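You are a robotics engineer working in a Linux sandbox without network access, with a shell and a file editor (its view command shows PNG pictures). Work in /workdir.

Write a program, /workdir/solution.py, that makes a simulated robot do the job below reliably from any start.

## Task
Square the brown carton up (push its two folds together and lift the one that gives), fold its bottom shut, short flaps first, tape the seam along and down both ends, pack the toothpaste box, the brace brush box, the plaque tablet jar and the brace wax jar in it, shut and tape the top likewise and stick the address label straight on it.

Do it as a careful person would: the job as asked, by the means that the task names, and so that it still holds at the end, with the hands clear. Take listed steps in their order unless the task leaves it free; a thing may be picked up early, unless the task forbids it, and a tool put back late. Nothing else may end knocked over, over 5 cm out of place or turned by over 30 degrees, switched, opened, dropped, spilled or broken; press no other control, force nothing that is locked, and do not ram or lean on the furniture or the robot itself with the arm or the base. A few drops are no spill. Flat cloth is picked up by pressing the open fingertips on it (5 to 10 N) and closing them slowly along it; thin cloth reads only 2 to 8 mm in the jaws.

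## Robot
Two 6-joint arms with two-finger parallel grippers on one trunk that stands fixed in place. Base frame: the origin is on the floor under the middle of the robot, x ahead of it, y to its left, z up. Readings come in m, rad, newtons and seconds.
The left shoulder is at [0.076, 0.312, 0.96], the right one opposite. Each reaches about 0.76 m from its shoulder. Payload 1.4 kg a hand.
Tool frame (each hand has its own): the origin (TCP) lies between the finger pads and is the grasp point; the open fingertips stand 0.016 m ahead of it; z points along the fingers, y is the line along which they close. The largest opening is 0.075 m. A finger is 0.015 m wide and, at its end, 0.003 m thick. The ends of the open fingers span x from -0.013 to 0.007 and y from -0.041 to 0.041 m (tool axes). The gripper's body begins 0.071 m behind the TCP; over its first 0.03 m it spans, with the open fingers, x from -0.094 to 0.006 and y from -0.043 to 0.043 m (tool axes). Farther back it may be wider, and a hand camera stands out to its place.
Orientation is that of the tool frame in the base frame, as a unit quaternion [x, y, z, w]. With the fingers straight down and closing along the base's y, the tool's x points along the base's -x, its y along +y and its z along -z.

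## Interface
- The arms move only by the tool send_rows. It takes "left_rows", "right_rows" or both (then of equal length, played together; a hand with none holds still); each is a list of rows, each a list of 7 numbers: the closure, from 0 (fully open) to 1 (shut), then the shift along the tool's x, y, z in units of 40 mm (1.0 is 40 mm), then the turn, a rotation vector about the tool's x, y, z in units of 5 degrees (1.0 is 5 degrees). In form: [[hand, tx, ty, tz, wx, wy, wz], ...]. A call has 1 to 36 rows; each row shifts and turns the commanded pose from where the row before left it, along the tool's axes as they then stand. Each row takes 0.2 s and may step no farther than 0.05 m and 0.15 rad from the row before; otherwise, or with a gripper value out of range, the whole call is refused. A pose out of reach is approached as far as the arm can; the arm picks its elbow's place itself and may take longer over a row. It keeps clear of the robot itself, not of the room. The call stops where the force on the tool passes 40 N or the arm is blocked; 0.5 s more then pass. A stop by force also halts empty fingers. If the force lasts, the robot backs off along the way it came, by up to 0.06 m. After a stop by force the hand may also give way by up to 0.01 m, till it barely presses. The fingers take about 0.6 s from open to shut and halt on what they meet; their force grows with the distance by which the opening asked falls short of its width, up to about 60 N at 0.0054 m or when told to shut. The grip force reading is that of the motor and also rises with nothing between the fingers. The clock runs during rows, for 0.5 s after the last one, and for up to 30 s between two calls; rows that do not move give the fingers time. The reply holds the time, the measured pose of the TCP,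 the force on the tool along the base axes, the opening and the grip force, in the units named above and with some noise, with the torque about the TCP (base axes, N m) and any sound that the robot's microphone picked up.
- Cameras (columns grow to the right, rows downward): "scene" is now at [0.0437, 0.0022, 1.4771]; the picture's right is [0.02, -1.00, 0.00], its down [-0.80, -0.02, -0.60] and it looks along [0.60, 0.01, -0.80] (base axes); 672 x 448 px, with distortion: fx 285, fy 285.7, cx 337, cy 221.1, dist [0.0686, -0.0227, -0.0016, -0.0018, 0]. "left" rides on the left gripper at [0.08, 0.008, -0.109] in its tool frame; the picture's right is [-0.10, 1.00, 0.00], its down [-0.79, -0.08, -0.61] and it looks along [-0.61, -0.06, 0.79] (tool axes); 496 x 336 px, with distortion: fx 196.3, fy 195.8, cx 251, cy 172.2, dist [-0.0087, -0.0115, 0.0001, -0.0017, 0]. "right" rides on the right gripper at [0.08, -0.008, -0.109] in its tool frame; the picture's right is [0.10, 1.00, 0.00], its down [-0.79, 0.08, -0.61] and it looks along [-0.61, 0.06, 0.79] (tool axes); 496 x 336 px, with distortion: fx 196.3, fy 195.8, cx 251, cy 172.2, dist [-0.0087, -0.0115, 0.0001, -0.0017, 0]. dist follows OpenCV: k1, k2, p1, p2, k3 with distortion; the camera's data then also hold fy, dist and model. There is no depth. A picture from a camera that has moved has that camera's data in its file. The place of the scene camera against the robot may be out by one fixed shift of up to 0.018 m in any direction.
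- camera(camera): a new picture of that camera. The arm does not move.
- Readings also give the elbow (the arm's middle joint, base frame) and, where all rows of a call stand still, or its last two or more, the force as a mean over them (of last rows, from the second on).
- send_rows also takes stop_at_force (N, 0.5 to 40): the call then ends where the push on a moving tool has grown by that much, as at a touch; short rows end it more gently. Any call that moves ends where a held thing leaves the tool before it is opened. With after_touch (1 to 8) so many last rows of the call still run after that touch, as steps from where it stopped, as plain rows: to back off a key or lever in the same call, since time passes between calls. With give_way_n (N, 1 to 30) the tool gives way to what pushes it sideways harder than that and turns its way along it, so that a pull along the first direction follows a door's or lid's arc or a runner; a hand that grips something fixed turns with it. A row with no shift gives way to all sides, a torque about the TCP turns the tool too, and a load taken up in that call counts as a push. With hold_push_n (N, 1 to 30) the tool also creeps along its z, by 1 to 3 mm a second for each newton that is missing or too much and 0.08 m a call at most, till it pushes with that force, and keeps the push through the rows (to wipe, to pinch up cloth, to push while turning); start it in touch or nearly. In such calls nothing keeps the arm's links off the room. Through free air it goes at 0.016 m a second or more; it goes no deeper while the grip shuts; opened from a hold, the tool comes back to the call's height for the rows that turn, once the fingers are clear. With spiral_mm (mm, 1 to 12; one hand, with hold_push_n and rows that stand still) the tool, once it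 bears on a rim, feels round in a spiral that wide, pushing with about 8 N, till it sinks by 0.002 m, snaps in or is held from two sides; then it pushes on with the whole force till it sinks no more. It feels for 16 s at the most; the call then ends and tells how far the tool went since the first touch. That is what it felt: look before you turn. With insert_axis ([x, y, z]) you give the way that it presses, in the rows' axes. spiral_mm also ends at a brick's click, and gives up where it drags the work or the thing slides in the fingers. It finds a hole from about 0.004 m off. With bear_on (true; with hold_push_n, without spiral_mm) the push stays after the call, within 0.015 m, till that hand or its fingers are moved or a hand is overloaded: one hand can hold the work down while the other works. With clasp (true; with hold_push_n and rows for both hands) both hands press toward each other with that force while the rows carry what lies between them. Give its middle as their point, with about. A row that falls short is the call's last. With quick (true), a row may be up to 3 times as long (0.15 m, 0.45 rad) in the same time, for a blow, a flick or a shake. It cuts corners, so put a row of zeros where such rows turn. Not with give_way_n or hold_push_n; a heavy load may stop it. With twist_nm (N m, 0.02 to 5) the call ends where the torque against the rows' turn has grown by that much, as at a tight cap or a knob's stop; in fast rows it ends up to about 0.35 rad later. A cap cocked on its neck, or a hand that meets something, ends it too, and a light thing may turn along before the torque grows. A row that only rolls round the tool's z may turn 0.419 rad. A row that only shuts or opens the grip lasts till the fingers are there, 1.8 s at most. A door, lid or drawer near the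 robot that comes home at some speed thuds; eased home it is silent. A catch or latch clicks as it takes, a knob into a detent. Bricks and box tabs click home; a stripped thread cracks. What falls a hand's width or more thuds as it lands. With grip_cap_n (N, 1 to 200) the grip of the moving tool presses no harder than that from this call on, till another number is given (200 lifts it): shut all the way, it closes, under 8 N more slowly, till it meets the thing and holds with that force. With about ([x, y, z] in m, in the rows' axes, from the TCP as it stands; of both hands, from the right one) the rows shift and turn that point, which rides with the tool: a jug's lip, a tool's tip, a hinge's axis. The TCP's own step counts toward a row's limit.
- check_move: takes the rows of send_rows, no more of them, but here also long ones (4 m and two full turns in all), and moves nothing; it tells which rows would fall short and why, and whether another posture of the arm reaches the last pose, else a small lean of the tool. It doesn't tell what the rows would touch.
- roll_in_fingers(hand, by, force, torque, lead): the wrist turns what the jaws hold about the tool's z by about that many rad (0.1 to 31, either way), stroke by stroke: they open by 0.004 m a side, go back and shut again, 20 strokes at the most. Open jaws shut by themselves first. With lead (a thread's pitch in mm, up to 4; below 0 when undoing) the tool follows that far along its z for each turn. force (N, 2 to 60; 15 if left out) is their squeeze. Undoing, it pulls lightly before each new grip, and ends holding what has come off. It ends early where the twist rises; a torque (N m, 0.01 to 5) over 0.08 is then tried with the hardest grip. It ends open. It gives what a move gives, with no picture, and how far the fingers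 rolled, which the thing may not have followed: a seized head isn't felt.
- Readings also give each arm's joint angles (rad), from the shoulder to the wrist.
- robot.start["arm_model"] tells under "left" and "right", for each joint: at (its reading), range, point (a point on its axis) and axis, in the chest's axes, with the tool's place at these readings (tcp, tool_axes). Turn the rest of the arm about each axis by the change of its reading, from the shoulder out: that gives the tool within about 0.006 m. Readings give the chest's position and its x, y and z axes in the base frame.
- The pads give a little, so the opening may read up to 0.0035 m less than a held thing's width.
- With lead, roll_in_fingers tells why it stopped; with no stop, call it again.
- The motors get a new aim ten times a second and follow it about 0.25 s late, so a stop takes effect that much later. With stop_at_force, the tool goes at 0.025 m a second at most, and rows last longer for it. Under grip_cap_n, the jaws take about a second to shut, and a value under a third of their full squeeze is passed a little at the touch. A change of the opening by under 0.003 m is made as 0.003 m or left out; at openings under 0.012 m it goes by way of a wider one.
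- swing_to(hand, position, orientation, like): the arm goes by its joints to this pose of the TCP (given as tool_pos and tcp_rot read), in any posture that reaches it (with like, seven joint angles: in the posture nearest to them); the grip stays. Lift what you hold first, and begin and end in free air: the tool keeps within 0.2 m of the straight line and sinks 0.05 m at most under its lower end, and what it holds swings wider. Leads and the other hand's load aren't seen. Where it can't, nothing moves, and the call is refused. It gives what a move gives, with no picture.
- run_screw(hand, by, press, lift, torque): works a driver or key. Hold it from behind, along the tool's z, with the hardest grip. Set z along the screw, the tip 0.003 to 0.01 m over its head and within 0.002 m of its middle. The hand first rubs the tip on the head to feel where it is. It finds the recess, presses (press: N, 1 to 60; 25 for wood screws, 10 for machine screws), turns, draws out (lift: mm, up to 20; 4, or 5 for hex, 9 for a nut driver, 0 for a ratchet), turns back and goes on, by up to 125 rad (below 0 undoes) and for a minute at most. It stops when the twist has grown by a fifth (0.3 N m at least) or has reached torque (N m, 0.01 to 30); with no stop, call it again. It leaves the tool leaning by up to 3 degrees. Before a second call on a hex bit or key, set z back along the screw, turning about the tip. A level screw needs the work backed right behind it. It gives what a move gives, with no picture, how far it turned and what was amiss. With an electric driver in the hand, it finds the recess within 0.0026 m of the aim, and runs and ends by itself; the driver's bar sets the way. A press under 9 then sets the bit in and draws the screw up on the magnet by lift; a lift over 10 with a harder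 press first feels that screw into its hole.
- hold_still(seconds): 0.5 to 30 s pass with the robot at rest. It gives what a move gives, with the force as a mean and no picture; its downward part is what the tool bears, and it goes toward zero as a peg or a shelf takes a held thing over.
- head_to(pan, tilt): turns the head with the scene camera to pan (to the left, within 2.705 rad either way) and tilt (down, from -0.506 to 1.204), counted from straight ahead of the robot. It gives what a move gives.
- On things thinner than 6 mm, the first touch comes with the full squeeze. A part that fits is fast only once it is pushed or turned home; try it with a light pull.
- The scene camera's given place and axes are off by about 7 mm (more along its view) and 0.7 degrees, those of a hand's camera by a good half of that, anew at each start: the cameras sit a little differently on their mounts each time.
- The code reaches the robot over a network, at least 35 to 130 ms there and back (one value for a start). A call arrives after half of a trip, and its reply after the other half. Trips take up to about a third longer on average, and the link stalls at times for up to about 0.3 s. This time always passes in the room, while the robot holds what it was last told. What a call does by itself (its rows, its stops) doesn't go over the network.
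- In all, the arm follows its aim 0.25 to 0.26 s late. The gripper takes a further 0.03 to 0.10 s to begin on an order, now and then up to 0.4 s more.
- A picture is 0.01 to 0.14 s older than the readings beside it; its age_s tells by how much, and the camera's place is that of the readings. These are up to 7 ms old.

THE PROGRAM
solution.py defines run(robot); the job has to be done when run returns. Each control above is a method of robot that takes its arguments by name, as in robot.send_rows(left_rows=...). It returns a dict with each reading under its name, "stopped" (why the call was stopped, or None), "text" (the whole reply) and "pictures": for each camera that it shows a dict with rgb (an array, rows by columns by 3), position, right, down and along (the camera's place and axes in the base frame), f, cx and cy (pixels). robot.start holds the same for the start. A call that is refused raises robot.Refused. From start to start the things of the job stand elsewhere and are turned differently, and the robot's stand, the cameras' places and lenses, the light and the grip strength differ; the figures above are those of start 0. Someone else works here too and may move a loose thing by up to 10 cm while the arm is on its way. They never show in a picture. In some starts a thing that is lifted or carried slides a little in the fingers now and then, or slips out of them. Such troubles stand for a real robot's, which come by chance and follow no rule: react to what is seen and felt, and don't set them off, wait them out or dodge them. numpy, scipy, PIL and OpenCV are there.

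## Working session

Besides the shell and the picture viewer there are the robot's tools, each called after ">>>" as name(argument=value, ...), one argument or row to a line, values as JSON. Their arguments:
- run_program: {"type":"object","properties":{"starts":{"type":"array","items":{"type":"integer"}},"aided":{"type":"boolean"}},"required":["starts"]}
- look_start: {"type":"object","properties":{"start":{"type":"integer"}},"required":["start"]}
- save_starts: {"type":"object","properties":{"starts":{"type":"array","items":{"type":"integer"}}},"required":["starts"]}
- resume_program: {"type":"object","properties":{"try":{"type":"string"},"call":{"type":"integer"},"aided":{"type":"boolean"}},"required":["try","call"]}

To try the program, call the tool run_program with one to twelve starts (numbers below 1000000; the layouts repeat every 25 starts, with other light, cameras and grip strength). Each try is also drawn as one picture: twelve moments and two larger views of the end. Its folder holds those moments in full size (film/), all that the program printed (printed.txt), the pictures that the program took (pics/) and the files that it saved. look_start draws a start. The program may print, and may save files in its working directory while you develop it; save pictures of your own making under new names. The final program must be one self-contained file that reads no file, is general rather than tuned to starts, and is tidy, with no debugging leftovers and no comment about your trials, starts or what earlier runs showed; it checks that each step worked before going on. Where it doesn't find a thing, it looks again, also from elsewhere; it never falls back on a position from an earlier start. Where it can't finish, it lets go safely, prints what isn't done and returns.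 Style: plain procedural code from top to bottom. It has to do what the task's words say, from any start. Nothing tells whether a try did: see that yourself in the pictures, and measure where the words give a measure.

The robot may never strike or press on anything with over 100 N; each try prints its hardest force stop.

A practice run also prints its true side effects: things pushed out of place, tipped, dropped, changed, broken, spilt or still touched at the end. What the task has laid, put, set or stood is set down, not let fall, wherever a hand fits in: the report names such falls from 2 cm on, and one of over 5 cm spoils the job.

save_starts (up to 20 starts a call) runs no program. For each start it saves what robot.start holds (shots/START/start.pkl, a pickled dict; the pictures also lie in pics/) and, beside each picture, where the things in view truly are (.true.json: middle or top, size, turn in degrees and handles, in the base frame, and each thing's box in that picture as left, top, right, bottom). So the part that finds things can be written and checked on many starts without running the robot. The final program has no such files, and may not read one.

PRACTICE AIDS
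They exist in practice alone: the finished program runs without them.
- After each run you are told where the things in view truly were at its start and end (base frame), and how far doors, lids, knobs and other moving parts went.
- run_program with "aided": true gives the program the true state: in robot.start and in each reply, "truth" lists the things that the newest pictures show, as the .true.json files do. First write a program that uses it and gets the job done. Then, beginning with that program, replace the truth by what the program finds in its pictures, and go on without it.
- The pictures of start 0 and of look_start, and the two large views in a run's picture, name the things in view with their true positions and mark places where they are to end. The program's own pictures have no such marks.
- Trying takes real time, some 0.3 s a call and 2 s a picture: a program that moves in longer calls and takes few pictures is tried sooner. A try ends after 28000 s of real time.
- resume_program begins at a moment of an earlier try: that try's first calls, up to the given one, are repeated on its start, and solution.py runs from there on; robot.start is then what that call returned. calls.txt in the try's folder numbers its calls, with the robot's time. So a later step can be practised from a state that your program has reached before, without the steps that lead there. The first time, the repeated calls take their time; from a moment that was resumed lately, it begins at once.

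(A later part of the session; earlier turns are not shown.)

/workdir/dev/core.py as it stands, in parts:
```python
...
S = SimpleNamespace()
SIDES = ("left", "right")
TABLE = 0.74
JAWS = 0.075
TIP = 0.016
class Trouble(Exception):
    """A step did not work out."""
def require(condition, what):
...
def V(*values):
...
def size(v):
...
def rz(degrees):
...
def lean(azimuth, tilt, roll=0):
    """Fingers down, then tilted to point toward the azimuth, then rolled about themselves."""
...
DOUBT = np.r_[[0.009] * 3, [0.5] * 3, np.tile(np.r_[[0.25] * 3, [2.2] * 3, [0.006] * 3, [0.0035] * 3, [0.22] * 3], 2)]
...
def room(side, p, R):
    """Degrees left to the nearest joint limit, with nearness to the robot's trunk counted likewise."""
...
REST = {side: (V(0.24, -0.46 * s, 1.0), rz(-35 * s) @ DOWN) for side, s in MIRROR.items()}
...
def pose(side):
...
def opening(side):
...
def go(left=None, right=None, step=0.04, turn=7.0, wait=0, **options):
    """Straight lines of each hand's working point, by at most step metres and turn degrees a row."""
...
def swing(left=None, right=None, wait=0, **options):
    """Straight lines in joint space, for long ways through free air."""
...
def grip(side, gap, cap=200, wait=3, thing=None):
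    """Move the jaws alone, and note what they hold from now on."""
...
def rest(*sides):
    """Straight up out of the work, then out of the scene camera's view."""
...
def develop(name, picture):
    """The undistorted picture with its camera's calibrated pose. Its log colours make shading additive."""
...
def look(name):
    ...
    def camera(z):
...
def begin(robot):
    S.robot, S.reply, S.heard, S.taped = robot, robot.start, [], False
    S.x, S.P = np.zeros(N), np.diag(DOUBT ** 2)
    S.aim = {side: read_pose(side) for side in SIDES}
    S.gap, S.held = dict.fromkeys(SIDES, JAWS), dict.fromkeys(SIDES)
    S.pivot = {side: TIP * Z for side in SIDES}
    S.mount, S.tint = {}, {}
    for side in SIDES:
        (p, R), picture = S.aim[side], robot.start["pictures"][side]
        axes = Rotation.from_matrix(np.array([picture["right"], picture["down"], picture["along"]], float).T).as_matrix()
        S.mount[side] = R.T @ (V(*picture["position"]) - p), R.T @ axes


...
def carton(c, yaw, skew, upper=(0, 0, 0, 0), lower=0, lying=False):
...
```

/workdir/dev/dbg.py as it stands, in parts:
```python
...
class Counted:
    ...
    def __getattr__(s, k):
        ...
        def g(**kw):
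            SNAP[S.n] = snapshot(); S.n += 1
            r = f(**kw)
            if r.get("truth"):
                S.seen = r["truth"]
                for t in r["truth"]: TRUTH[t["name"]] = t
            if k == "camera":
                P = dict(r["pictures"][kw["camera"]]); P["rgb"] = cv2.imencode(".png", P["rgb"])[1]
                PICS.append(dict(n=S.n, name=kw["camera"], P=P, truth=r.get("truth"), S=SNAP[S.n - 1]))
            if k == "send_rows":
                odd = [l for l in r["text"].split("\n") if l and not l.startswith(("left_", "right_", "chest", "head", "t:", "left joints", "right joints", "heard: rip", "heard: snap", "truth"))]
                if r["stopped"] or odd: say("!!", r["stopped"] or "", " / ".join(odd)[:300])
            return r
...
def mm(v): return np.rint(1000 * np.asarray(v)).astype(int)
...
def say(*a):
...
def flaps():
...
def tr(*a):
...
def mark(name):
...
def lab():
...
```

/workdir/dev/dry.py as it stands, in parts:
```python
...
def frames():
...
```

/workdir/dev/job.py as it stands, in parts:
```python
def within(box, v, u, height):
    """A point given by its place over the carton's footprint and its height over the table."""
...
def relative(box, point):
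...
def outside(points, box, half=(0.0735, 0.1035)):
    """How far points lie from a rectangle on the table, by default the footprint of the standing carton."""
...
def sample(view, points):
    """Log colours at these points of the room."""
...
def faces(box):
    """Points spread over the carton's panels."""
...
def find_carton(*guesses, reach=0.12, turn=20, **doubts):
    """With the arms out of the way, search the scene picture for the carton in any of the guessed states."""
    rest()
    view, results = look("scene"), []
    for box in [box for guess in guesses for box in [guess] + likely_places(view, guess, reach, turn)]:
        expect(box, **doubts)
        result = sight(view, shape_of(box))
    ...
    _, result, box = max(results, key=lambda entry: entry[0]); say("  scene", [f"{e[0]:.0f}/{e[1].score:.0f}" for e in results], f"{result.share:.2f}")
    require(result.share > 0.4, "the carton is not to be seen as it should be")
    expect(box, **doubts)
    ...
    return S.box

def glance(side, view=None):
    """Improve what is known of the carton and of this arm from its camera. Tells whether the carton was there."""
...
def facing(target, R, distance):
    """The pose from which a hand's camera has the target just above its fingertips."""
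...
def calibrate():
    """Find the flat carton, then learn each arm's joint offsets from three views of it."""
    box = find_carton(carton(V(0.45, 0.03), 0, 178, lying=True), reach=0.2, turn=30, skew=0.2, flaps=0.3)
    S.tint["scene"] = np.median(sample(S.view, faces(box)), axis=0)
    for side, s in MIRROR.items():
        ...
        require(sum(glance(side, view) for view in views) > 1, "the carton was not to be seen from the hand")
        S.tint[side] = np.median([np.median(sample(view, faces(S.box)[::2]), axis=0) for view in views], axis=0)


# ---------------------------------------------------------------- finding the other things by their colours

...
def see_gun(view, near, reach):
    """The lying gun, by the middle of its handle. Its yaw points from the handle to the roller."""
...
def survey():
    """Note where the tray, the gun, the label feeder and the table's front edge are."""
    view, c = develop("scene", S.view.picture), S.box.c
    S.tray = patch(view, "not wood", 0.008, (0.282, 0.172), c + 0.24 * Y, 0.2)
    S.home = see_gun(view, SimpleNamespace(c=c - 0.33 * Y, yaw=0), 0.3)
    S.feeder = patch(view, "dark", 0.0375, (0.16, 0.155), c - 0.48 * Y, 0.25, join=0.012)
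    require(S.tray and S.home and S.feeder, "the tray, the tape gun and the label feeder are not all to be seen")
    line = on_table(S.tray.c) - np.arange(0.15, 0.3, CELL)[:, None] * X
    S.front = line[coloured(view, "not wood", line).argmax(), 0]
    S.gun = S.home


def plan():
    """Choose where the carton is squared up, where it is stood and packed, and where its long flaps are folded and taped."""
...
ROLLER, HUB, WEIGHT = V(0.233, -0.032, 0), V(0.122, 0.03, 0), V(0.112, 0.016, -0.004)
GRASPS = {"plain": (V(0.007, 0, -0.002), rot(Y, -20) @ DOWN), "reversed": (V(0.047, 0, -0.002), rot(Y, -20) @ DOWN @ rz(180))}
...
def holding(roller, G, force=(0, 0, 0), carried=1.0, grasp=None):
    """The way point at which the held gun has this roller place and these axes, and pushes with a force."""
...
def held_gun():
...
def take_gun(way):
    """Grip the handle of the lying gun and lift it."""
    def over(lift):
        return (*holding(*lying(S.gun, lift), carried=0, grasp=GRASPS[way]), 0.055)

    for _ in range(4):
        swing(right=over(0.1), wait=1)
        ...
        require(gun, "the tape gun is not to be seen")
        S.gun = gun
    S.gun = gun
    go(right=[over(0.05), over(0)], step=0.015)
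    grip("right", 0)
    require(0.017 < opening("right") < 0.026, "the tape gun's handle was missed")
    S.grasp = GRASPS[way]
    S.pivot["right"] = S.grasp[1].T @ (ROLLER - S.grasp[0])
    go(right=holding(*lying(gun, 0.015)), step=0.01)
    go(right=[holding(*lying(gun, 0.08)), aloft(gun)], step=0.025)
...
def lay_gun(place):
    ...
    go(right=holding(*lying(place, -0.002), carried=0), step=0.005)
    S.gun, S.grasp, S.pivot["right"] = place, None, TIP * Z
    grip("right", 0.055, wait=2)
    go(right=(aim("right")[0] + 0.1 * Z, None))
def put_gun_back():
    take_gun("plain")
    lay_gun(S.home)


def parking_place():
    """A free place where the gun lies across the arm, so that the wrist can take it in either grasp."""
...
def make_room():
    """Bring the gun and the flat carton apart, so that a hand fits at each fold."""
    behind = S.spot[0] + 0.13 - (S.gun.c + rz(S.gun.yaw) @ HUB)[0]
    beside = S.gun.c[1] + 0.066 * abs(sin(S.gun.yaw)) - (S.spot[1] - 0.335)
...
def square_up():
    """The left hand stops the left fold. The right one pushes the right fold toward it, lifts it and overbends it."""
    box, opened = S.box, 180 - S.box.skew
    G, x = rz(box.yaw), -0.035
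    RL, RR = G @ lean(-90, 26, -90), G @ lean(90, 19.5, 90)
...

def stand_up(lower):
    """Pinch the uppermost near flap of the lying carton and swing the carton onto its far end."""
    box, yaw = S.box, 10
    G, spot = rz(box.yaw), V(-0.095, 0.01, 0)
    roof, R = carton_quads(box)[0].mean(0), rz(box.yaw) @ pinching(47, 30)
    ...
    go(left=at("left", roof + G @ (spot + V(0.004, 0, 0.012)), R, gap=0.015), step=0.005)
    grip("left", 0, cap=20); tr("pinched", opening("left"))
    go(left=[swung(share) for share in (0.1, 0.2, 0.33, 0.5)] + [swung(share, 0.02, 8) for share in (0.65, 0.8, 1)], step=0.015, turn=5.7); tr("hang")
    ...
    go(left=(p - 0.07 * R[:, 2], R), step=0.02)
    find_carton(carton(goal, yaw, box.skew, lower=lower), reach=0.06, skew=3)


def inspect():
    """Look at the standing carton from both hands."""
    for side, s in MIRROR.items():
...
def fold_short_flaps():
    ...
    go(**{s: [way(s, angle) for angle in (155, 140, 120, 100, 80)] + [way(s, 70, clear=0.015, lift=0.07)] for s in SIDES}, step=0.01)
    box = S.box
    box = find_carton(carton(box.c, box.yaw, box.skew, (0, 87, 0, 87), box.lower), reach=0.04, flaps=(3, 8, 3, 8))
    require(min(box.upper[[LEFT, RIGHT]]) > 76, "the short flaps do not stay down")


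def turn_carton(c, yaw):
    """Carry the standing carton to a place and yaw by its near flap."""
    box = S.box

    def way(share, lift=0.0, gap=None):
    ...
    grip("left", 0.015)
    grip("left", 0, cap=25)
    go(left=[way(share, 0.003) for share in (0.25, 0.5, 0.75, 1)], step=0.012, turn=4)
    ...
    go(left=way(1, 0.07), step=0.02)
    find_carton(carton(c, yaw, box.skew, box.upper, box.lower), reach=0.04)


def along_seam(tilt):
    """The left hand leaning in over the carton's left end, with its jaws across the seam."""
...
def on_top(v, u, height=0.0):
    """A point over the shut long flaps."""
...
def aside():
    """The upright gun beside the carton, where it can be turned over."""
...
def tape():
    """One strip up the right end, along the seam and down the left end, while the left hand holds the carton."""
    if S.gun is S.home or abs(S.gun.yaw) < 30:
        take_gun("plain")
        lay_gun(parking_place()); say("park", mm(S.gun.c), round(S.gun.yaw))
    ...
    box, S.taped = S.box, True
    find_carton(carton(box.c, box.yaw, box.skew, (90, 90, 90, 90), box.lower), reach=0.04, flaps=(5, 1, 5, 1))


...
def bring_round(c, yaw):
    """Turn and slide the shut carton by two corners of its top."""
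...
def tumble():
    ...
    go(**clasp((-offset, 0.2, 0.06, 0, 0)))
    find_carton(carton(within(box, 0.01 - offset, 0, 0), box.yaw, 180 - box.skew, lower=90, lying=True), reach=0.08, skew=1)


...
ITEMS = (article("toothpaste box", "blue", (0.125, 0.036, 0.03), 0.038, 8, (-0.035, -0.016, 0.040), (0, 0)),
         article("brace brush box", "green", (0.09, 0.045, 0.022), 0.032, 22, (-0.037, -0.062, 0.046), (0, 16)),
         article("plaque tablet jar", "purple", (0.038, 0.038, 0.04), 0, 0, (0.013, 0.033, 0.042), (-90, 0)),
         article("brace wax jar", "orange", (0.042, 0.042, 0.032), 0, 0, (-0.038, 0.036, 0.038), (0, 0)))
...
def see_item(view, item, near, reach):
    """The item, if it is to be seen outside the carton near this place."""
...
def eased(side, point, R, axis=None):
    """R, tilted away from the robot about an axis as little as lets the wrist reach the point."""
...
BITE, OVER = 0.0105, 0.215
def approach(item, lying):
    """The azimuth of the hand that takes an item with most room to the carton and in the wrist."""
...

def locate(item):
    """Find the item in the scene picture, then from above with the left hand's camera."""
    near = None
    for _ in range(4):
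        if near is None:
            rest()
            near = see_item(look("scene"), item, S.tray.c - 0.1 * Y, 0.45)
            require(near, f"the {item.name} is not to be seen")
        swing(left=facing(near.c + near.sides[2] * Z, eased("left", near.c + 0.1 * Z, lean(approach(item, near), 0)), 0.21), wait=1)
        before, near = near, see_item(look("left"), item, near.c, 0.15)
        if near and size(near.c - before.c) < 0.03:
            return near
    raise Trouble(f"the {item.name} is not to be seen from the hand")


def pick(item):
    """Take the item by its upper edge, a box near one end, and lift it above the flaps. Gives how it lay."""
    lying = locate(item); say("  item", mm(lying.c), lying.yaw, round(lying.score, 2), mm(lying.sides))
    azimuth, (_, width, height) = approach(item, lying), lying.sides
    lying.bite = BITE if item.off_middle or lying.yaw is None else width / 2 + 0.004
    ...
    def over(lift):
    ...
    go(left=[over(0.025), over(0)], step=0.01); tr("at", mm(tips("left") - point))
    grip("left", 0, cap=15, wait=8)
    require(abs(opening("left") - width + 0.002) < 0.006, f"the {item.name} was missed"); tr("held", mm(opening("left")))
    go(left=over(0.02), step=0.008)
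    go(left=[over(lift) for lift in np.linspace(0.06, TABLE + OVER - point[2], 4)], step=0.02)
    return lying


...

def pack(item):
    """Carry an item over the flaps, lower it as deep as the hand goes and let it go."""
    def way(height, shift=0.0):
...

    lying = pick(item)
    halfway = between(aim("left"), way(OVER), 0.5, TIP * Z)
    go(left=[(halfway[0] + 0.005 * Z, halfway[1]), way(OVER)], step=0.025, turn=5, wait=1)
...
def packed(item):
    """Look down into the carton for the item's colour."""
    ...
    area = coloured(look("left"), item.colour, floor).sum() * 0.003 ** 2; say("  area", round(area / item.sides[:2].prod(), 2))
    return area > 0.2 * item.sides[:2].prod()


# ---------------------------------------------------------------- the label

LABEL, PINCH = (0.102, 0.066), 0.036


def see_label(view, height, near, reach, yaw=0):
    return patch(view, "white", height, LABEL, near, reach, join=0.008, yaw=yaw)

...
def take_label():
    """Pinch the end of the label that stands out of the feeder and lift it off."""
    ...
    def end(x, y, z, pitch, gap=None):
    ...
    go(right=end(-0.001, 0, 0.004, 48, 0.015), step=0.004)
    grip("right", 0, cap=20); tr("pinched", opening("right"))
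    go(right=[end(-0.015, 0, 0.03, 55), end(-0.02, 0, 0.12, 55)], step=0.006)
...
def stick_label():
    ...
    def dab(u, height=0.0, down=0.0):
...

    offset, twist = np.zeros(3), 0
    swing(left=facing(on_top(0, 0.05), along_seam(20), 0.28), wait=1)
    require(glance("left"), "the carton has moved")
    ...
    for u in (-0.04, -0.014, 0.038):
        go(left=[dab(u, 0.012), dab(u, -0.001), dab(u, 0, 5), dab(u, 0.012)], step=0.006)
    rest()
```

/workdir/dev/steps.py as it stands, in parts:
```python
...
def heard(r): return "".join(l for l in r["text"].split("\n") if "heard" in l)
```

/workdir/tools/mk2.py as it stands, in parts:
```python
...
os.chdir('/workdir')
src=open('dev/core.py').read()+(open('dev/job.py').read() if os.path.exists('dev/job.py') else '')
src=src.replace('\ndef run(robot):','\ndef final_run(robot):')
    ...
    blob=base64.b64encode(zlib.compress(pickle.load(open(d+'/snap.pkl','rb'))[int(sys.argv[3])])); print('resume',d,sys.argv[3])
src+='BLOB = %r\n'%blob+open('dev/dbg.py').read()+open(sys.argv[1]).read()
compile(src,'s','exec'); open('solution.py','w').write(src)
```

```bash
cd /workdir && python3 - <<'E'
p='dev/job.py'; s=open(p).read()
def rep(a,b,n=1):
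    global s
    assert s.count(a)==n,(a,s.count(a))
    s=s.replace(a,b)
rep('require(result.share > 0.4, "the carton is not to be seen as it should be")','require(result.share > 0.3, "the carton is not to be seen")')
rep('''    box = find_carton(carton(V(0.45, 0.03), 0, 178, lying=True), reach=0.2, turn=30, skew=0.2, flaps=0.3)
''','''    S.x, S.P = np.zeros(N), np.diag(DOUBT ** 2)
    box = find_carton(S.box, reach=0.2, turn=30, skew=0.2, flaps=0.3)
''')
rep('''        S.tint[side] = np.median([np.median(sample(view, faces(S.box)[::2]), axis=0) for view in views], axis=0)
''','''        S.tint[side] = np.median([np.median(sample(view, faces(S.box)[::2]), axis=0) for view in views], axis=0)
    box = S.box
    require(size(find_carton(box, skew=0.2, flaps=0.3).c - box.c) < 0.008, "the carton has moved")
''')
rep('''    view, c = develop("scene", S.view.picture), S.box.c
''','''    view, c = look("scene"), S.box.c
''')
# gun
rep('''    grip("right", 0)
    require(0.017''','''    grip("right", 0, thing="gun")
    require(0.017''')
rep('''    S.gun = gun
    go(right=[over(0.05), over(0)], step=0.015)
''','''    S.gun = gun
    S.home = S.home or gun
    go(right=[over(0.05), over(0)], step=0.015)
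''')
rep('''    S.grasp = GRASPS[way]
    S.pivot["right"] = S.grasp[1].T @ (ROLLER - S.grasp[0])
''','''    S.pivot["right"] = S.grasp[1].T @ (ROLLER - S.grasp[0])
''')
rep('''        return (*holding(*lying(S.gun, lift), carried=0, grasp=GRASPS[way]), 0.055)

''','''        return (*holding(*lying(S.gun, lift), carried=0), 0.055)

    S.grasp = GRASPS[way]
''')
rep('''    S.gun, S.grasp, S.pivot["right"] = place, None, TIP * Z
''','''    S.gun, S.pivot["right"] = place, TIP * Z
''')
rep('''    S.home = see_gun(view, SimpleNamespace(c=c - 0.33 * Y, yaw=0), 0.3)
''','''    S.gun = see_gun(view, SimpleNamespace(c=c - 0.33 * Y, yaw=0), 0.3)
''')
rep('require(S.tray and S.home and S.feeder,','require(S.tray and S.gun and S.feeder,')
rep('''    S.gun = S.home
''','')
rep('''    take_gun("plain")
    lay_gun(S.home)
''','''    take_gun("plain")
    lay_gun(S.home)
    rest()
    require(see_gun(look("scene"), S.home, 0.025), "the tape gun is not back in its place")
''')
rep('''    if S.gun is S.home or abs(S.gun.yaw) < 30:
''','''    if min(room("right", *holding(*lying(S.gun, lift), grasp=GRASPS["reversed"])) for lift in (0, 0.1)) < 2 or abs(S.gun.yaw) < 30:
''')
# squaring
rep('''    box, opened = S.box, 180 - S.box.skew
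''','''    if S.box.skew > 165:
        make_room()
    box, opened = S.box, 180 - S.box.skew
''')
rep('''    behind = S.spot[0] + 0.13''','''    S.gun = see_gun(look("scene"), S.gun, 0.2) or S.gun
    behind = S.spot[0] + 0.13''')
rep('''def stand_up(lower):
    """Pinch the uppermost near flap of the lying carton and swing the carton onto its far end."""
    box, yaw = S.box, 10
''','''def stand_up():
    """Pinch the uppermost near flap of the lying carton and swing the carton onto its far end."""
    if not S.box.lying:
        return inspect()
    box, yaw, lower = S.box, 10, S.box.lower
''')
rep('''grip("left", 0, cap=20); tr("pinched", opening("left"))''','''grip("left", 0, cap=20, thing="carton"); tr("pinched", opening("left"))''')
rep('''    find_carton(carton(goal, yaw, box.skew, lower=lower), reach=0.06, skew=3)
''','''    find_carton(carton(goal, yaw, box.skew + 4 * (not lower), lower=lower), reach=0.06, skew=4)
    inspect()
''')
rep('grip("left", 0, cap=25)','grip("left", 0, cap=25, thing="carton")')
rep('''def turn_carton(c, yaw):
    """Carry the standing carton to a place and yaw by its near flap."""
    box = S.box
''','''def turn_carton():
    """Carry the standing carton by its near flap to where it is taped."""
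    box, c, yaw = S.box, S.bench.c, S.bench.yaw
''')
rep('''    find_carton(carton(c, yaw, box.skew, box.upper, box.lower), reach=0.04)
''','''    box = find_carton(carton(c, yaw, box.skew, box.upper, box.lower), reach=0.04)
    require(size(box.c - c) < 0.025 and abs(box.yaw - yaw) < 8, "the carton did not come along")
''')
rep('''    box = S.box
    G, offset, start = rz(box.yaw), 0.042, 0.116
''','''    if S.box.lying:
        return
    bring_round(S.bench.c, 0)
    box = S.box
    G, offset, start = rz(box.yaw), 0.042, 0.116
''')
rep('''    find_carton(carton(within(box, 0.01 - offset, 0, 0), box.yaw, 180 - box.skew, lower=90, lying=True), reach=0.08, skew=1)
''','''    box = find_carton(carton(within(box, 0.01 - offset, 0, 0), box.yaw, 180 - box.skew, lower=90, lying=True), box, reach=0.08, skew=1)
    require(box.lying, "the carton did not swing over")
''')
# packing
rep('''def locate(item):
    """Find the item in the scene picture, then from above with the left hand's camera."""
    near = None
    for _ in range(4):
        if near is None:
            rest()
            near = see_item(look("scene"), item, S.tray.c - 0.1 * Y, 0.45)
            require(near, f"the {item.name} is not to be seen")
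        swing(left=facing(near.c + near.sides[2] * Z, eased("left", near.c + 0.1 * Z, lean(approach(item, near), 0)), 0.21), wait=1)
        before, near = near, see_item(look("left"), item, near.c, 0.15)
        if near and size(near.c - before.c) < 0.03:
            return near
    raise Trouble(f"the {item.name} is not to be seen from the hand")


def pick(item):
    """Take the item by its upper edge, a box near one end, and lift it above the flaps. Gives how it lay."""
    lying = locate(item); say("  item", mm(lying.c), lying.yaw, round(lying.score, 2), mm(lying.sides))
''','''def locate(item):
    """Look for the item outside the carton: in the scene picture or else from over the tray, then from right above it."""
    rest()
    near = see_item(look("scene"), item, S.tray.c - 0.1 * Y, 0.45)
    if not near:
        swing(left=facing(S.tray.c - 0.08 * X, lean(-20, 15), 0.36), wait=1)
        near = see_item(look("left"), item, S.tray.c - 0.08 * X, 0.3)
    for _ in range(4):
        if near:
            swing(left=facing(near.c + near.sides[2] * Z, eased("left", near.c + 0.1 * Z, lean(approach(item, near), 0)), 0.21), wait=1)
            before, near = near, see_item(look("left"), item, near.c, 0.15)
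            if near and size(near.c - before.c) < 0.03:
                return near


def pick(item, lying):
    """Take the item by its upper edge, a box near one end, and lift it above the flaps."""; say("  item", mm(lying.c), lying.yaw, round(lying.score, 2), mm(lying.sides))
''')
rep('''    grip("left", 0, cap=15, wait=8)
''','''    grip("left", 0, cap=15, wait=8, thing="item")
    S.way_back = [over(TABLE + OVER - point[2]), over(0.03), over(0)]
''')
rep('''    go(left=[over(lift) for lift in np.linspace(0.06, TABLE + OVER - point[2], 4)], step=0.02)
    return lying
''','''    go(left=[over(lift) for lift in np.linspace(0.06, TABLE + OVER - point[2], 4)], step=0.02)
''')
rep('''def pack(item):
    """Carry an item over the flaps, lower it as deep as the hand goes and let it go."""''','''def put_in(item, lying):
    """Carry the held item over the flaps, lower it as deep as the hand goes and let it go."""''')
rep('''    lying = pick(item)
''','')
rep('''    return area > 0.2 * item.sides[:2].prod()
''','''    return area > 0.2 * item.sides[:2].prod()


def pack(item):
    lying = locate(item)
    if lying:
        pick(item, lying)
        put_in(item, lying)
    require(packed(item), f"the {item.name} is not in the carton")
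''')
rep('''grip("right", 0, cap=20); tr("pinched", opening("right"))''','''grip("right", 0, cap=20, thing="label"); tr("pinched", opening("right"))''')
rep('''    offset, twist = np.zeros(3), 0
    swing(left=facing(on_top(0, 0.05)''','''    if not S.held["right"]:
        take_label()
    offset, twist = np.zeros(3), 0
    swing(left=facing(on_top(0, 0.05)''')
rep('''        go(left=[dab(u, 0.012), dab(u, -0.001), dab(u, 0, 5), dab(u, 0.012)], step=0.006)
    rest()
''','''        go(left=[dab(u, 0.012), dab(u, -0.001), dab(u, 0, 5), dab(u, 0.012)], step=0.006)
    rest()


def check_label():
    swing(left=facing(on_top(-0.03, 0), along_seam(10), 0.22), wait=1)
    view = look("left")
    require(glance("left", view), "the carton has moved")
    label = see_label(view, on_top(0, 0)[2] - TABLE, on_top(-0.03, 0), 0.05, S.box.yaw + 90); say("  on top", label and (mm(relative(S.box, label.c)), round(label.yaw - S.box.yaw - 90, 1)))
    require(label and abs(label.yaw - S.box.yaw - 90) < 8, "the label does not lie straight on the carton")
    rest()


# ---------------------------------------------------------------- the job

def let_go():
    """Draw the hands out of the work. The gun and an item go back to where they were taken; the label stays in the fingers."""
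    for side in SIDES:
        (p, R), thing = pose(side), S.held[side]
        with suppress(Trouble):
            if thing == "gun" and opening(side) > 0.015:
                go(right=(p + 0.08 * Z, R), step=0.02)
                if held_gun()[1][2, 2] < 0.8:
                    go(right=aside(), step=0.03)
                lay_gun(S.gun)
            elif thing == "item" and opening(side) > 0.015:
                go(left=[(V(p[0], p[1], max(p[2], TABLE + OVER + TIP)), R)] * (p[2] > TABLE + 0.1 or outside(p, S.box) == 0) + S.way_back[:-1], step=0.025)
                go(left=S.way_back[-1], step=0.008)
        with suppress(Trouble):
            S.pivot[side] = TIP * Z
            if S.held[side] not in (None, "label"):
                grip(side, min(opening(side) + 0.025, JAWS))
            p, R = pose(side)
            if size(p - REST[side][0]) > 0.03:
                go(**{side: (p - 0.05 * R[:, 2], R)}, step=0.02)
        with suppress(Trouble):
            rest(side)


def attempt(step, *states):
    """Do a step. After a mishap, find the carton again, as it was or changed to one of these states, and start over."""
    for tries_left in (3, 2, 1, 0):
        try:
            return step()
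        except Trouble as trouble:
            pass; say("MISHAP", trouble, frames(trouble)); tr("then")
            if not tries_left:
                raise
        let_go()
        with suppress(Trouble):
            guesses = [SimpleNamespace(**{**vars(S.box), **state}) for state in states]
            find_carton(S.box, *guesses, flaps=0.3 if S.box.skew > 165 else 6); mark("again")


def shut_and_tape():
    attempt(fold_short_flaps, *[{"upper": V(0, left, 0, right)} for left, right in ((0, 25), (28, 28), (60, 60), (88, 88))]); mark("short")
    attempt(turn_carton, {"yaw": 35}, {"yaw": S.bench.yaw}); mark("turn")
    attempt(fold_long_flaps, *[{"upper": V(far, 88, near, 88)} for far, near in ((0, 25), (0, 50), (25, 50), (50, 50))]); mark("long")
    attempt(tape, {"upper": V(50, 90, 50, 90)}, {"upper": V(90, 90, 90, 90)}); mark("tape")


def run(robot):
    begin(robot)
    undone = ["squaring the carton up", "shutting and taping its bottom", "packing it", "shutting and taping its top", "labelling it"]
    try:
        rest()
        S.robot.head_to(pan=0.0, tilt=1.05)
        attempt(calibrate)
        attempt(survey)
        plan(); mark("cal")
        attempt(square_up, *[{"skew": skew} for skew in (178, 150, 125, 100)]); mark("square")
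        undone.pop(0)
        attempt(stand_up, {"lying": False, "c": S.stand, "yaw": 10}); mark("stand")
        shut_and_tape()
        undone.pop(0)
        attempt(tumble, {"lying": True, "lower": 90, "upper": np.zeros(4)}); S.round = 1; mark("tumble")
        attempt(stand_up, {"lying": False, "c": S.stand, "yaw": 10}); mark("stand")
        for item in ITEMS:
            attempt(lambda: pack(item)); mark(item.name)
        undone.pop(0)
        attempt(recheck); mark("filled")
        shut_and_tape()
        attempt(put_gun_back); mark("gun")
        undone.pop(0)
        attempt(stick_label); tr("label", *lab())
        attempt(check_label)
        print("The carton is packed, taped and labelled.")
    except Trouble as trouble:
        let_go()
        print(f"Stopped because {trouble}. Not done: {', '.join(undone)}."); say("GAVE UP", trouble)
''')
rep('''def inspect():
    """Look at the standing carton from both hands."""''','''def recheck():
    find_carton(S.box, reach=0.04)
    inspect()


def inspect():
    """Look at the carton from both hands."""''')
rep('''    find_carton(carton(box.c, box.yaw, box.skew, (90, 90, 90, 90), box.lower), reach=0.04, flaps=(5, 1, 5, 1))
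''','''    shut, sprung = (carton(box.c, box.yaw, box.skew, (angle, 90, angle, 90), box.lower) for angle in (90, 50))
    box = find_carton(shut, sprung, reach=0.04, flaps=(3, 1, 3, 1))
    require(min(box.upper) > 80 and S.heard.count("rip") > 12, "the tape does not hold")
''')
open(p,'w').write(s)
p='dev/core.py'; s=open(p).read()
rep('''    S.mount, S.tint = {}, {}
''','''    S.mount, S.tint, S.home = {}, {}, None
    S.box = carton(V(0.45, 0.03), 0, 178, lying=True)
''')
open(p,'w').write(s)
p='dev/dbg.py'; s=open(p).read()
s+='''def frames(e):
    import traceback
    return " ".join(f"{f.name}:{f.lineno}" for f in traceback.extract_tb(e.__traceback__) if f.name not in ("attempt", "require", "play", "travel", "go", "<lambda>"))
'''
open(p,'w').write(s)
E
cat > dev/e2.py <<'E'
def main():
    final_run(S.robot)
E
cat > tools/sum.py <<'E'
# sum.py run [start] [-v] : compact summary of logs
import sys,glob,re
v='-v' in sys.argv; a=[x for x in sys.argv[1:] if x[0]!='-']
for d in sorted(glob.glob(f'/workdir/runs/{int(a[0]):03d}_start'+(a[1] if len(a)>1 else '*')),key=lambda p:int(p.split('start')[-1])):
    print('==',d.split('/')[-1]); marks=[]
    try: L=open(d+'/log.txt').read().split('\n')
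    except Exception as e: print('no log'); continue
    for l in L:
        if v:
            if 'sight' not in l and 'bend' not in l and '  scene' not in l: print(l[:170])
        elif ' MARK ' in l: m=re.match(r'\[(\d+)\] MARK (\w+)',l); marks.append(m[2]+m[1])
        elif re.search('MISHAP|FAILED|GAVE|!!|on top|\] off |\] label ',l) and 'heard: snap' not in l: print(' ',re.sub(r'stopped in (row.*?); the commanded.*?one( stopped.*)?',r'\1',l)[:190])
    if marks: print(' ',' '.join(marks))
E
python3 tools/mk2.py dev/e2.py
```

```text
(no output)
```

>>> run_program(
  starts=[0,2,4,9],
  aided=true,
)

```text
start 0: the program ran to its end; ended at 660 s after 333 calls; force stops 0; side effects: none; picture: runs/088_start0/film.png
truly, at the start (base frame, m): brown carton middle [0.487, 0.011, 0.742], turned -85.0 degrees; toothpaste box middle [0.608, 0.24, 0.759], turned -90.0 degrees; brown carton inside top [0.443, 0.007, 0.813], turned -85.0 degrees; brace brush box middle [0.525, 0.24, 0.755], turned -90.0 degrees; plaque tablet jar middle [0.43, 0.28, 0.764], turned -90.0 degrees; brace wax jar middle [0.43, 0.202, 0.76], turned -90.0 degrees; address label middle [0.503, -0.472, 0.815], turned -88.0 degrees; brown carton back bottom flap middle [0.414, -0.136, 0.751], turned to 0.0 degrees (shut 90.0, open 0.0); brown carton front bottom flap middle [0.401, 0.003, 0.742], turned to 0.0 degrees (shut 90.0, open 0.0); brown carton left bottom flap middle [0.402, 0.034, 0.748], turned to 0.0 degrees (shut 90.0, open 0.0); folded teal t-shirt middle [0.494, 0.482, 0.792], turned -90.0 degrees; folded teal t-shirt middle [0.495, 0.483, 0.771], turned -89.0 degrees; brown carton back wall middle [0.5, -0.128, 0.751], turned to 178.0 degrees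 (shut 90.0, open 0.0); folded teal t-shirt middle [0.499, 0.476, 0.75], turned -91.0 degrees; brown carton left wall middle [0.485, 0.041, 0.748], turned to 2.0 degrees (shut 90.0, open 0.0); brown carton back top flap middle [0.586, -0.121, 0.751], turned to 0.0 degrees (shut 90.0, open 0.0)
truly, at the end (base frame, m): brown carton middle [0.412, -0.074, 0.861], turned -35.0 degrees; toothpaste box middle [0.608, 0.24, 0.759], turned -90.0 degrees; brown carton inside top [0.453, -0.015, 0.906], turned -35.0 degrees; brace brush box middle [0.525, 0.24, 0.755], turned -90.0 degrees; plaque tablet jar middle [0.43, 0.28, 0.764], turned -90.0 degrees; brace wax jar middle [0.43, 0.202, 0.76], turned -90.0 degrees; address label middle [0.503, -0.472, 0.815], turned -88.0 degrees; folded teal t-shirt middle [0.494, 0.482, 0.792], turned -90.0 degrees; folded teal t-shirt middle [0.495, 0.483, 0.771], turned -89.0 degrees; folded teal t-shirt middle [0.499, 0.476, 0.75], turned -91.0 degrees; label feeder middle [0.535, -0.471, 0.777], turned -88.0 degrees; white goods tray middle [0.51, 0.24, 0.745], turned -90.0 degrees; brown carton left wall middle [0.372, 0.042, 0.861], turned to 87.3 degrees (shut 90.0, open 0.0)
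truly, parts that move: brown carton back bottom flap turns from 90 (shut) to 0 (open) degrees: 0 at the start, -21 to 90.4 on the way, 90.4 at the end; brown carton front bottom flap turns from 90 (shut) to 0 (open) degrees: 0 at the start, -1.4 to 90.4 on the way, 90.3 at the end; brown carton left bottom flap turns from 90 (shut) to 0 (open) degrees: 0 at the start, 0 to 163.2 on the way, 91.5 at the end; brown carton back wall turns from 90 (shut) to 0 (open) degrees: 178 at the start, 45 to 178 on the way, 92.7 at the end; brown carton left wall turns from 90 (shut) to 0 (open) degrees: 2 at the start, 2 to 135 on the way, 87.3 at the end; brown carton back top flap turns from 90 (shut) to 0 (open) degrees: 0 at the start, -0.6 to 8.6 on the way, 2 at the end; brown carton left top flap turns from 90 (shut) to 0 (open) degrees: 0 at the start, 0 to 0 on the way, 0 at the end; brown carton front top flap turns from 90 (shut) to 0 (open) degrees: 0 at the start, -3.8 to 3.6 on the way, 1.2 at the end
Stopped because the tape gun is not to be seen. Not done: shutting and taping its bottom, packing it, shutting and taping its top, labelling it.

start 2: the program ran to its end; ended at 612 s after 332 calls; force stops 0; side effects: none; picture: runs/088_start2/film.png
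truly, at the start (base frame, m): brown carton middle [0.43, -0.012, 0.742], turned -77.0 degrees; toothpaste box middle [0.558, 0.24, 0.759], turned -90.0 degrees; brown carton inside top [0.387, -0.022, 0.813], turned -77.0 degrees; brace brush box middle [0.475, 0.24, 0.755], turned -90.0 degrees; plaque tablet jar middle [0.38, 0.28, 0.764], turned -90.0 degrees; brace wax jar middle [0.38, 0.202, 0.76], turned -90.0 degrees; address label middle [0.426, -0.485, 0.815], turned -94.0 degrees; brown carton back bottom flap middle [0.377, -0.167, 0.751], turned to 0.0 degrees (shut 90.0, open 0.0); brown carton front bottom flap middle [0.346, -0.031, 0.742], turned to 0.0 degrees (shut 90.0, open 0.0); brown carton left bottom flap middle [0.343, -0.001, 0.748], turned to 0.0 degrees (shut 90.0, open 0.0); brown carton back wall middle [0.461, -0.148, 0.751], turned to 178.0 degrees (shut 90.0, open 0.0); brown carton left wall middle [0.424, 0.017, 0.748], turned to 2.0 degrees (shut 90.0, open 0.0); folded teal t-shirt middle [0.444, 0.482, 0.792], turned -90.0 degrees; folded teal t-shirt middle [0.445, 0.483, 0.771], turned -89.0 degrees; brown carton back top flap middle [0.545, -0.129, 0.751], turned to 0.0 degrees (shut 90.0, open 0.0); brown carton front top flap middle [0.514, 0.007, 0.742], turned to 0.0 degrees (shut 90.0, open 0.0)
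truly, at the end (base frame, m): brown carton middle [0.252, 0.074, 0.861], turned -46.0 degrees; toothpaste box middle [0.563, 0.254, 0.759], turned -102.0 degrees; brown carton inside top [0.304, 0.124, 0.906], turned -46.0 degrees; brace brush box middle [0.482, 0.271, 0.755], turned -102.0 degrees; plaque tablet jar middle [0.397, 0.329, 0.764], turned -102.0 degrees; brace wax jar middle [0.381, 0.253, 0.76], turned -102.0 degrees; address label middle [0.426, -0.485, 0.815], turned -94.0 degrees; red tape gun middle [0.332, -0.363, 0.769], turned 55.0 degrees; folded teal t-shirt middle [0.444, 0.482, 0.792], turned -90.0 degrees; folded teal t-shirt middle [0.445, 0.483, 0.771], turned -89.0 degrees; brown carton left wall middle [0.235, 0.195, 0.861], turned to 87.2 degrees (shut 90.0, open 0.0); label feeder middle [0.457, -0.487, 0.777], turned -94.0 degrees; brown carton left bottom flap middle [0.259, 0.168, 0.908], turned to 90.6 degrees (shut 90.0, open 0.0); folded teal t-shirt middle [0.449, 0.476, 0.75], turned -91.0 degrees; brown carton back bottom flap middle [0.339, 0.15, 0.934], turned to 53.1 degrees (shut 90.0, open 0.0); brown carton left top flap middle [0.236, 0.195, 0.779], turned to 1.3 degrees (shut 90.0, open 0.0)
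truly, parts that move: brown carton back bottom flap turns from 90 (shut) to 0 (open) degrees: 0 at the start, -19.3 to 90.4 on the way, 53.1 at the end; brown carton front bottom flap turns from 90 (shut) to 0 (open) degrees: 0 at the start, -7.5 to 90.4 on the way, 53.2 at the end; brown carton left bottom flap turns from 90 (shut) to 0 (open) degrees: 0 at the start, 0 to 164.1 on the way, 90.6 at the end; brown carton back wall turns from 90 (shut) to 0 (open) degrees: 178 at the start, 45 to 178 on the way, 92.8 at the end; brown carton left wall turns from 90 (shut) to 0 (open) degrees: 2 at the start, 2 to 135 on the way, 87.2 at the end; brown carton back top flap turns from 90 (shut) to 0 (open) degrees: 0 at the start, 0 to 3.4 on the way, 1.6 at the end; brown carton front top flap turns from 90 (shut) to 0 (open) degrees: 0 at the start, -3.8 to 4.7 on the way, -0 at the end; brown carton left top flap turns from 90 (shut) to 0 (open) degrees: 0 at the start, 0 to 1.3 on the way, 1.3 at the end
Stopped because a move was cut short (out of reach). Not done: shutting and taping its bottom, packing it, shutting and taping its top, labelling it.

start 4: the program ran to its end; ended at 855 s after 409 calls; force stops 0; side effects: none; picture: runs/088_start4/film.png
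truly, at the start (base frame, m): toothpaste box middle [0.658, 0.34, 0.759], turned -90.0 degrees; brown carton inside top [0.484, 0.11, 0.813], turned -84.0 degrees; brace brush box middle [0.575, 0.34, 0.755], turned -90.0 degrees; plaque tablet jar middle [0.48, 0.38, 0.764], turned -90.0 degrees; brace wax jar middle [0.48, 0.302, 0.76], turned -90.0 degrees; address label middle [0.514, -0.378, 0.815], turned -86.0 degrees; brown carton back bottom flap middle [0.457, -0.033, 0.751], turned to 0.0 degrees (shut 90.0, open 0.0); brown carton front bottom flap middle [0.443, 0.106, 0.742], turned to 0.0 degrees (shut 90.0, open 0.0); brown carton left bottom flap middle [0.444, 0.136, 0.748], turned to 0.0 degrees (shut 90.0, open 0.0); brown carton back wall middle [0.543, -0.025, 0.751], turned to 178.0 degrees (shut 90.0, open 0.0); folded teal t-shirt middle [0.544, 0.582, 0.792], turned -90.0 degrees; brown carton left wall middle [0.526, 0.144, 0.748], turned to 2.0 degrees (shut 90.0, open 0.0); folded teal t-shirt middle [0.545, 0.583, 0.771], turned -89.0 degrees; folded teal t-shirt middle [0.549, 0.576, 0.75], turned -91.0 degrees; red tape gun middle [0.573, -0.198, 0.769], turned -5.0 degrees; brown carton back top flap middle [0.629, -0.016, 0.751], turned to 0.0 degrees (shut 90.0, open 0.0)
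truly, at the end (base frame, m): brown carton middle [0.428, -0.063, 0.861], turned -30.0 degrees; toothpaste box middle [0.658, 0.34, 0.759], turned -90.0 degrees; brown carton inside top [0.464, -0.001, 0.906], turned -30.0 degrees; brace brush box middle [0.575, 0.34, 0.755], turned -90.0 degrees; plaque tablet jar middle [0.48, 0.38, 0.764], turned -90.0 degrees; brace wax jar middle [0.48, 0.302, 0.76], turned -90.0 degrees; address label middle [0.514, -0.378, 0.815], turned -86.0 degrees; red tape gun middle [0.441, -0.274, 0.769], turned 63.0 degrees; label feeder middle [0.546, -0.376, 0.777], turned -86.0 degrees; folded teal t-shirt middle [0.544, 0.582, 0.792], turned -90.0 degrees; folded teal t-shirt middle [0.545, 0.583, 0.771], turned -89.0 degrees; folded teal t-shirt middle [0.549, 0.576, 0.75], turned -91.0 degrees; white goods tray middle [0.56, 0.34, 0.745], turned -90.0 degrees; brown carton left wall middle [0.379, 0.049, 0.861], turned to 87.2 degrees (shut 90.0, open 0.0)
truly, parts that move: brown carton back bottom flap turns from 90 (shut) to 0 (open) degrees: 0 at the start, -18.6 to 90.3 on the way, 90.3 at the end; brown carton front bottom flap turns from 90 (shut) to 0 (open) degrees: 0 at the start, -2.7 to 90.3 on the way, 90.2 at the end; brown carton left bottom flap turns from 90 (shut) to 0 (open) degrees: 0 at the start, 0 to 163.1 on the way, 90.7 at the end; brown carton back wall turns from 90 (shut) to 0 (open) degrees: 178 at the start, 45 to 178 on the way, 92.8 at the end; brown carton left wall turns from 90 (shut) to 0 (open) degrees: 2 at the start, 2 to 135 on the way, 87.2 at the end; brown carton back top flap turns from 90 (shut) to 0 (open) degrees: 0 at the start, -0.3 to 8.2 on the way, 2 at the end; brown carton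 left top flap turns from 90 (shut) to 0 (open) degrees: 0 at the start, -0.5 to 0 on the way, -0.4 at the end; brown carton front top flap turns from 90 (shut) to 0 (open) degrees: 0 at the start, -4.1 to 3.3 on the way, 0.7 at the end
Stopped because the tape does not hold. Not done: shutting and taping its bottom, packing it, shutting and taping its top, labelling it.

start 9: the program ran to its end; ended at 555 s after 319 calls; force stops 0; side effects: none; picture: runs/088_start9/film.png
truly, at the start (base frame, m): brown carton middle [0.381, -0.007, 0.742], turned -86.0 degrees; toothpaste box middle [0.508, 0.24, 0.759], turned -90.0 degrees; brown carton inside top [0.337, -0.01, 0.813], turned -86.0 degrees; brace brush box middle [0.425, 0.24, 0.755], turned -90.0 degrees; plaque tablet jar middle [0.33, 0.28, 0.764], turned -90.0 degrees; brace wax jar middle [0.33, 0.202, 0.76], turned -90.0 degrees; address label middle [0.422, -0.474, 0.815], turned -89.0 degrees; brown carton back bottom flap middle [0.304, -0.152, 0.751], turned to 0.0 degrees (shut 90.0, open 0.0); white goods tray middle [0.41, 0.24, 0.745], turned -90.0 degrees; brown carton front bottom flap middle [0.295, -0.012, 0.742], turned to 0.0 degrees (shut 90.0, open 0.0); brown carton left bottom flap middle [0.297, 0.018, 0.748], turned to 0.0 degrees (shut 90.0, open 0.0); brown carton back wall middle [0.39, -0.146, 0.751], turned to 178.0 degrees (shut 90.0, open 0.0); brown carton left wall middle [0.379, 0.023, 0.748], turned to 2.0 degrees (shut 90.0, open 0.0); brown carton back top flap middle [0.476, -0.141, 0.751], turned to 0.0 degrees (shut 90.0, open 0.0); folded teal t-shirt middle [0.394, 0.482, 0.792], turned -90.0 degrees; brown carton front top flap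 middle [0.467, -0.001, 0.742], turned to 0.0 degrees (shut 90.0, open 0.0)
truly, at the end (base frame, m): brown carton middle [0.494, -0.001, 0.885], turned -91.0 degrees; toothpaste box middle [0.508, 0.24, 0.759], turned -90.0 degrees; brown carton inside top [0.539, -0.001, 0.814], turned -91.0 degrees; brace brush box middle [0.425, 0.24, 0.755], turned -90.0 degrees; plaque tablet jar middle [0.33, 0.28, 0.764], turned -90.0 degrees; brace wax jar middle [0.33, 0.202, 0.76], turned -90.0 degrees; address label middle [0.422, -0.474, 0.815], turned -89.0 degrees; folded teal t-shirt middle [0.394, 0.482, 0.792], turned -90.0 degrees; folded teal t-shirt middle [0.395, 0.483, 0.771], turned -89.0 degrees; folded teal t-shirt middle [0.399, 0.476, 0.75], turned -91.0 degrees; label feeder middle [0.454, -0.473, 0.777], turned -89.0 degrees; red tape gun middle [0.409, -0.22, 0.769], turned 55.0 degrees; white goods tray middle [0.41, 0.24, 0.745], turned -90.0 degrees; brown carton right top flap middle [0.411, -0.105, 0.814], turned to 0.8 degrees (shut 90.0, open 0.0); brown carton left top flap middle [0.413, 0.098, 0.813], turned to 0.1 degrees (shut 90.0, open 0.0); brown carton right wall middle [0.493, -0.106, 0.813], turned to 87.2 degrees (shut 90.0, open 0.0)
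truly, parts that move: brown carton back bottom flap turns from 90 (shut) to 0 (open) degrees: 0 at the start, -25.1 to 54.9 on the way, 1 at the end; brown carton front bottom flap turns from 90 (shut) to 0 (open) degrees: 0 at the start, -4.7 to 90.5 on the way, 44.9 at the end; brown carton left bottom flap turns from 90 (shut) to 0 (open) degrees: 0 at the start, 0 to 163.4 on the way, 92.1 at the end; brown carton back wall turns from 90 (shut) to 0 (open) degrees: 178 at the start, 45 to 178 on the way, 92.8 at the end; brown carton left wall turns from 90 (shut) to 0 (open) degrees: 2 at the start, 2 to 135 on the way, 87.2 at the end; brown carton back top flap turns from 90 (shut) to 0 (open) degrees: 0 at the start, -3.8 to 13.9 on the way, 0.8 at the end; brown carton front top flap turns from 90 (shut) to 0 (open) degrees: 0 at the start, -22.6 to 4.1 on the way, -7.4 at the end; brown carton left top flap turns from 90 (shut) to 0 (open) degrees: 0 at the start, 0 to 0.1 on the way, 0.1 at the end
Stopped because the tape gun's handle was missed. Not done: shutting and taping its bottom, packing it, shutting and taping its top, labelling it.
```

```bash
cd /workdir; python3 tools/sum.py 88
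```

```text
== 088_start0
  [236] off [ -2 141 -59] rrrrrrrrrrrrrrrs [ 0  1 15] [-1 -2 -4] BBF=90 FBF=90 LBF=92 LW=87 RBF=91 |[410 -73 861] -35 90
  [246] MISHAP the tape does not hold tape:1216
  [290] off [ -5 142 -60] rrrrrrrrrrrrrrrs [-1  0 16] [ 0 -2 -4] BBF=90 FBF=90 LBF=92 LW=87 |[411 -74 861] -35 90
  [300] MISHAP the tape does not hold tape:1216
  [320] !! row 31 (right hand): the held thing left the tool
  [320] MISHAP a move was cut short (row 31 (right hand): the held thing left the tool) tape:1209 tape_first_end:1171
  [330] MISHAP the tape gun is not to be seen tape:1208 take_gun:778
  [333] GAVE UP the tape gun is not to be seen
  cal19 square80 stand98 short136 turn147 long181 again248 again302 again326
== 088_start2
  [85] !! row 5 (left hand): the held thing left the tool
  [246] off [-15  91 -26] rs [0 0 0] [ 4 -5 -2] BBF=53 FBF=57 LBF=91 LW=91 RBF=91 RTF=8 |[225  78 907] -42 95
  [256] MISHAP the carton is not to be seen tape:1215 find_carton:602
  [270] !!  left hand out of reach, approached as far as the arm can: row 15 (row 15: the arm would meet the robot's body; short by 0.005 m and 0.017 rad)
  [270] MISHAP a move was cut short (out of reach) tape:1209 tape_first_end:1167
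  [295] !!  left hand out of reach, approached as far as the arm can: row 9 (row 9: the arm would meet the robot's body; short by 0.004 m and 0.017 rad)
  [295] MISHAP a move was cut short (out of reach) tape:1209 tape_first_end:1167
  [320] !!  left hand out of reach, approached as far as the arm can: row 12 (row 12: the arm would meet the robot's body; short by 0.005 m and 0.017 rad)
  [320] MISHAP a move was cut short (out of reach) tape:1209 tape_first_end:1167
  [332] GAVE UP a move was cut short (out of reach)
  cal19 square81 stand100 short146 turn157 long193 again258 again283 again308
== 088_start4
  [234] off [ -1 138 -59] rrrrrrrrrrrrrrrrs [ 0  0 14] [ 0 -1 -5] BBF=90 FBF=90 LBF=91 LW=87 RBF=90 |[418 -60 861] -33 90
  [244] MISHAP the tape does not hold tape:1216
  [288] off [ -2 138 -58] rrrrrrrrrrrrrrrrs [-1  0 14] [ 0 -1 -4] BBF=90 FBF=90 LBF=91 LW=87 |[427 -63 861] -31 90
  [298] MISHAP the tape does not hold tape:1216
  [342] off [ -2 140 -55] rrrrrrrrrrrrrrrs [-1  0 14] [ 0 -1 -4] BBF=90 FBF=90 LBF=91 LW=87 |[428 -63 861] -30 90
  [352] MISHAP the tape does not hold tape:1216
  [398] off [ -4 139 -54]  [ 0  1 14] [ 0  0 -4] BBF=90 FBF=90 LBF=91 LW=87 RBF=90 |[428 -63 861] -30 90
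  [408] MISHAP the tape does not hold tape:1216
  [409] GAVE UP the tape does not hold
  cal19 square80 stand98 short136 turn147 long179 again246 again300 again354
== 088_start9
  [166] MISHAP a flap does not fold fold_long_flaps:1119 break_crease:1037
  [202] MISHAP the carton is not to be seen fold_long_flaps:1124 find_carton:602
  [274] !!  right hand out of reach, approached as far as the arm can: row 17 (row 17: the arm would meet the robot's body; short by 0.003 m and 0.0 rad)
  [274] MISHAP a move was cut short (out of reach) tape:1211 tape_second_end:1190
  [278] !!  the right forearm leant on something, up to 11 N
  [293] MISHAP the tape gun's handle was missed tape:1208 take_gun:784
  [304] MISHAP the tape gun's handle was missed tape:1208 take_gun:784
  [315] MISHAP the tape gun's handle was missed tape:1208 take_gun:784
  [319] GAVE UP the tape gun's handle was missed
  cal19 square60 stand78 short116 turn127 again172 again204 long228/workdir/tools/sum.py:12: SyntaxWarning: invalid escape sequence '\]'
  elif re.search('MISHAP|FAILED|GAVE|!!|on top|\] off |\] label ',l) and 'heard: snap' not in l: print(' ',re.sub(r'stopped in (row.*?); the commanded.*?one( stopped.*)?',r'\1',l)[:190])
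```

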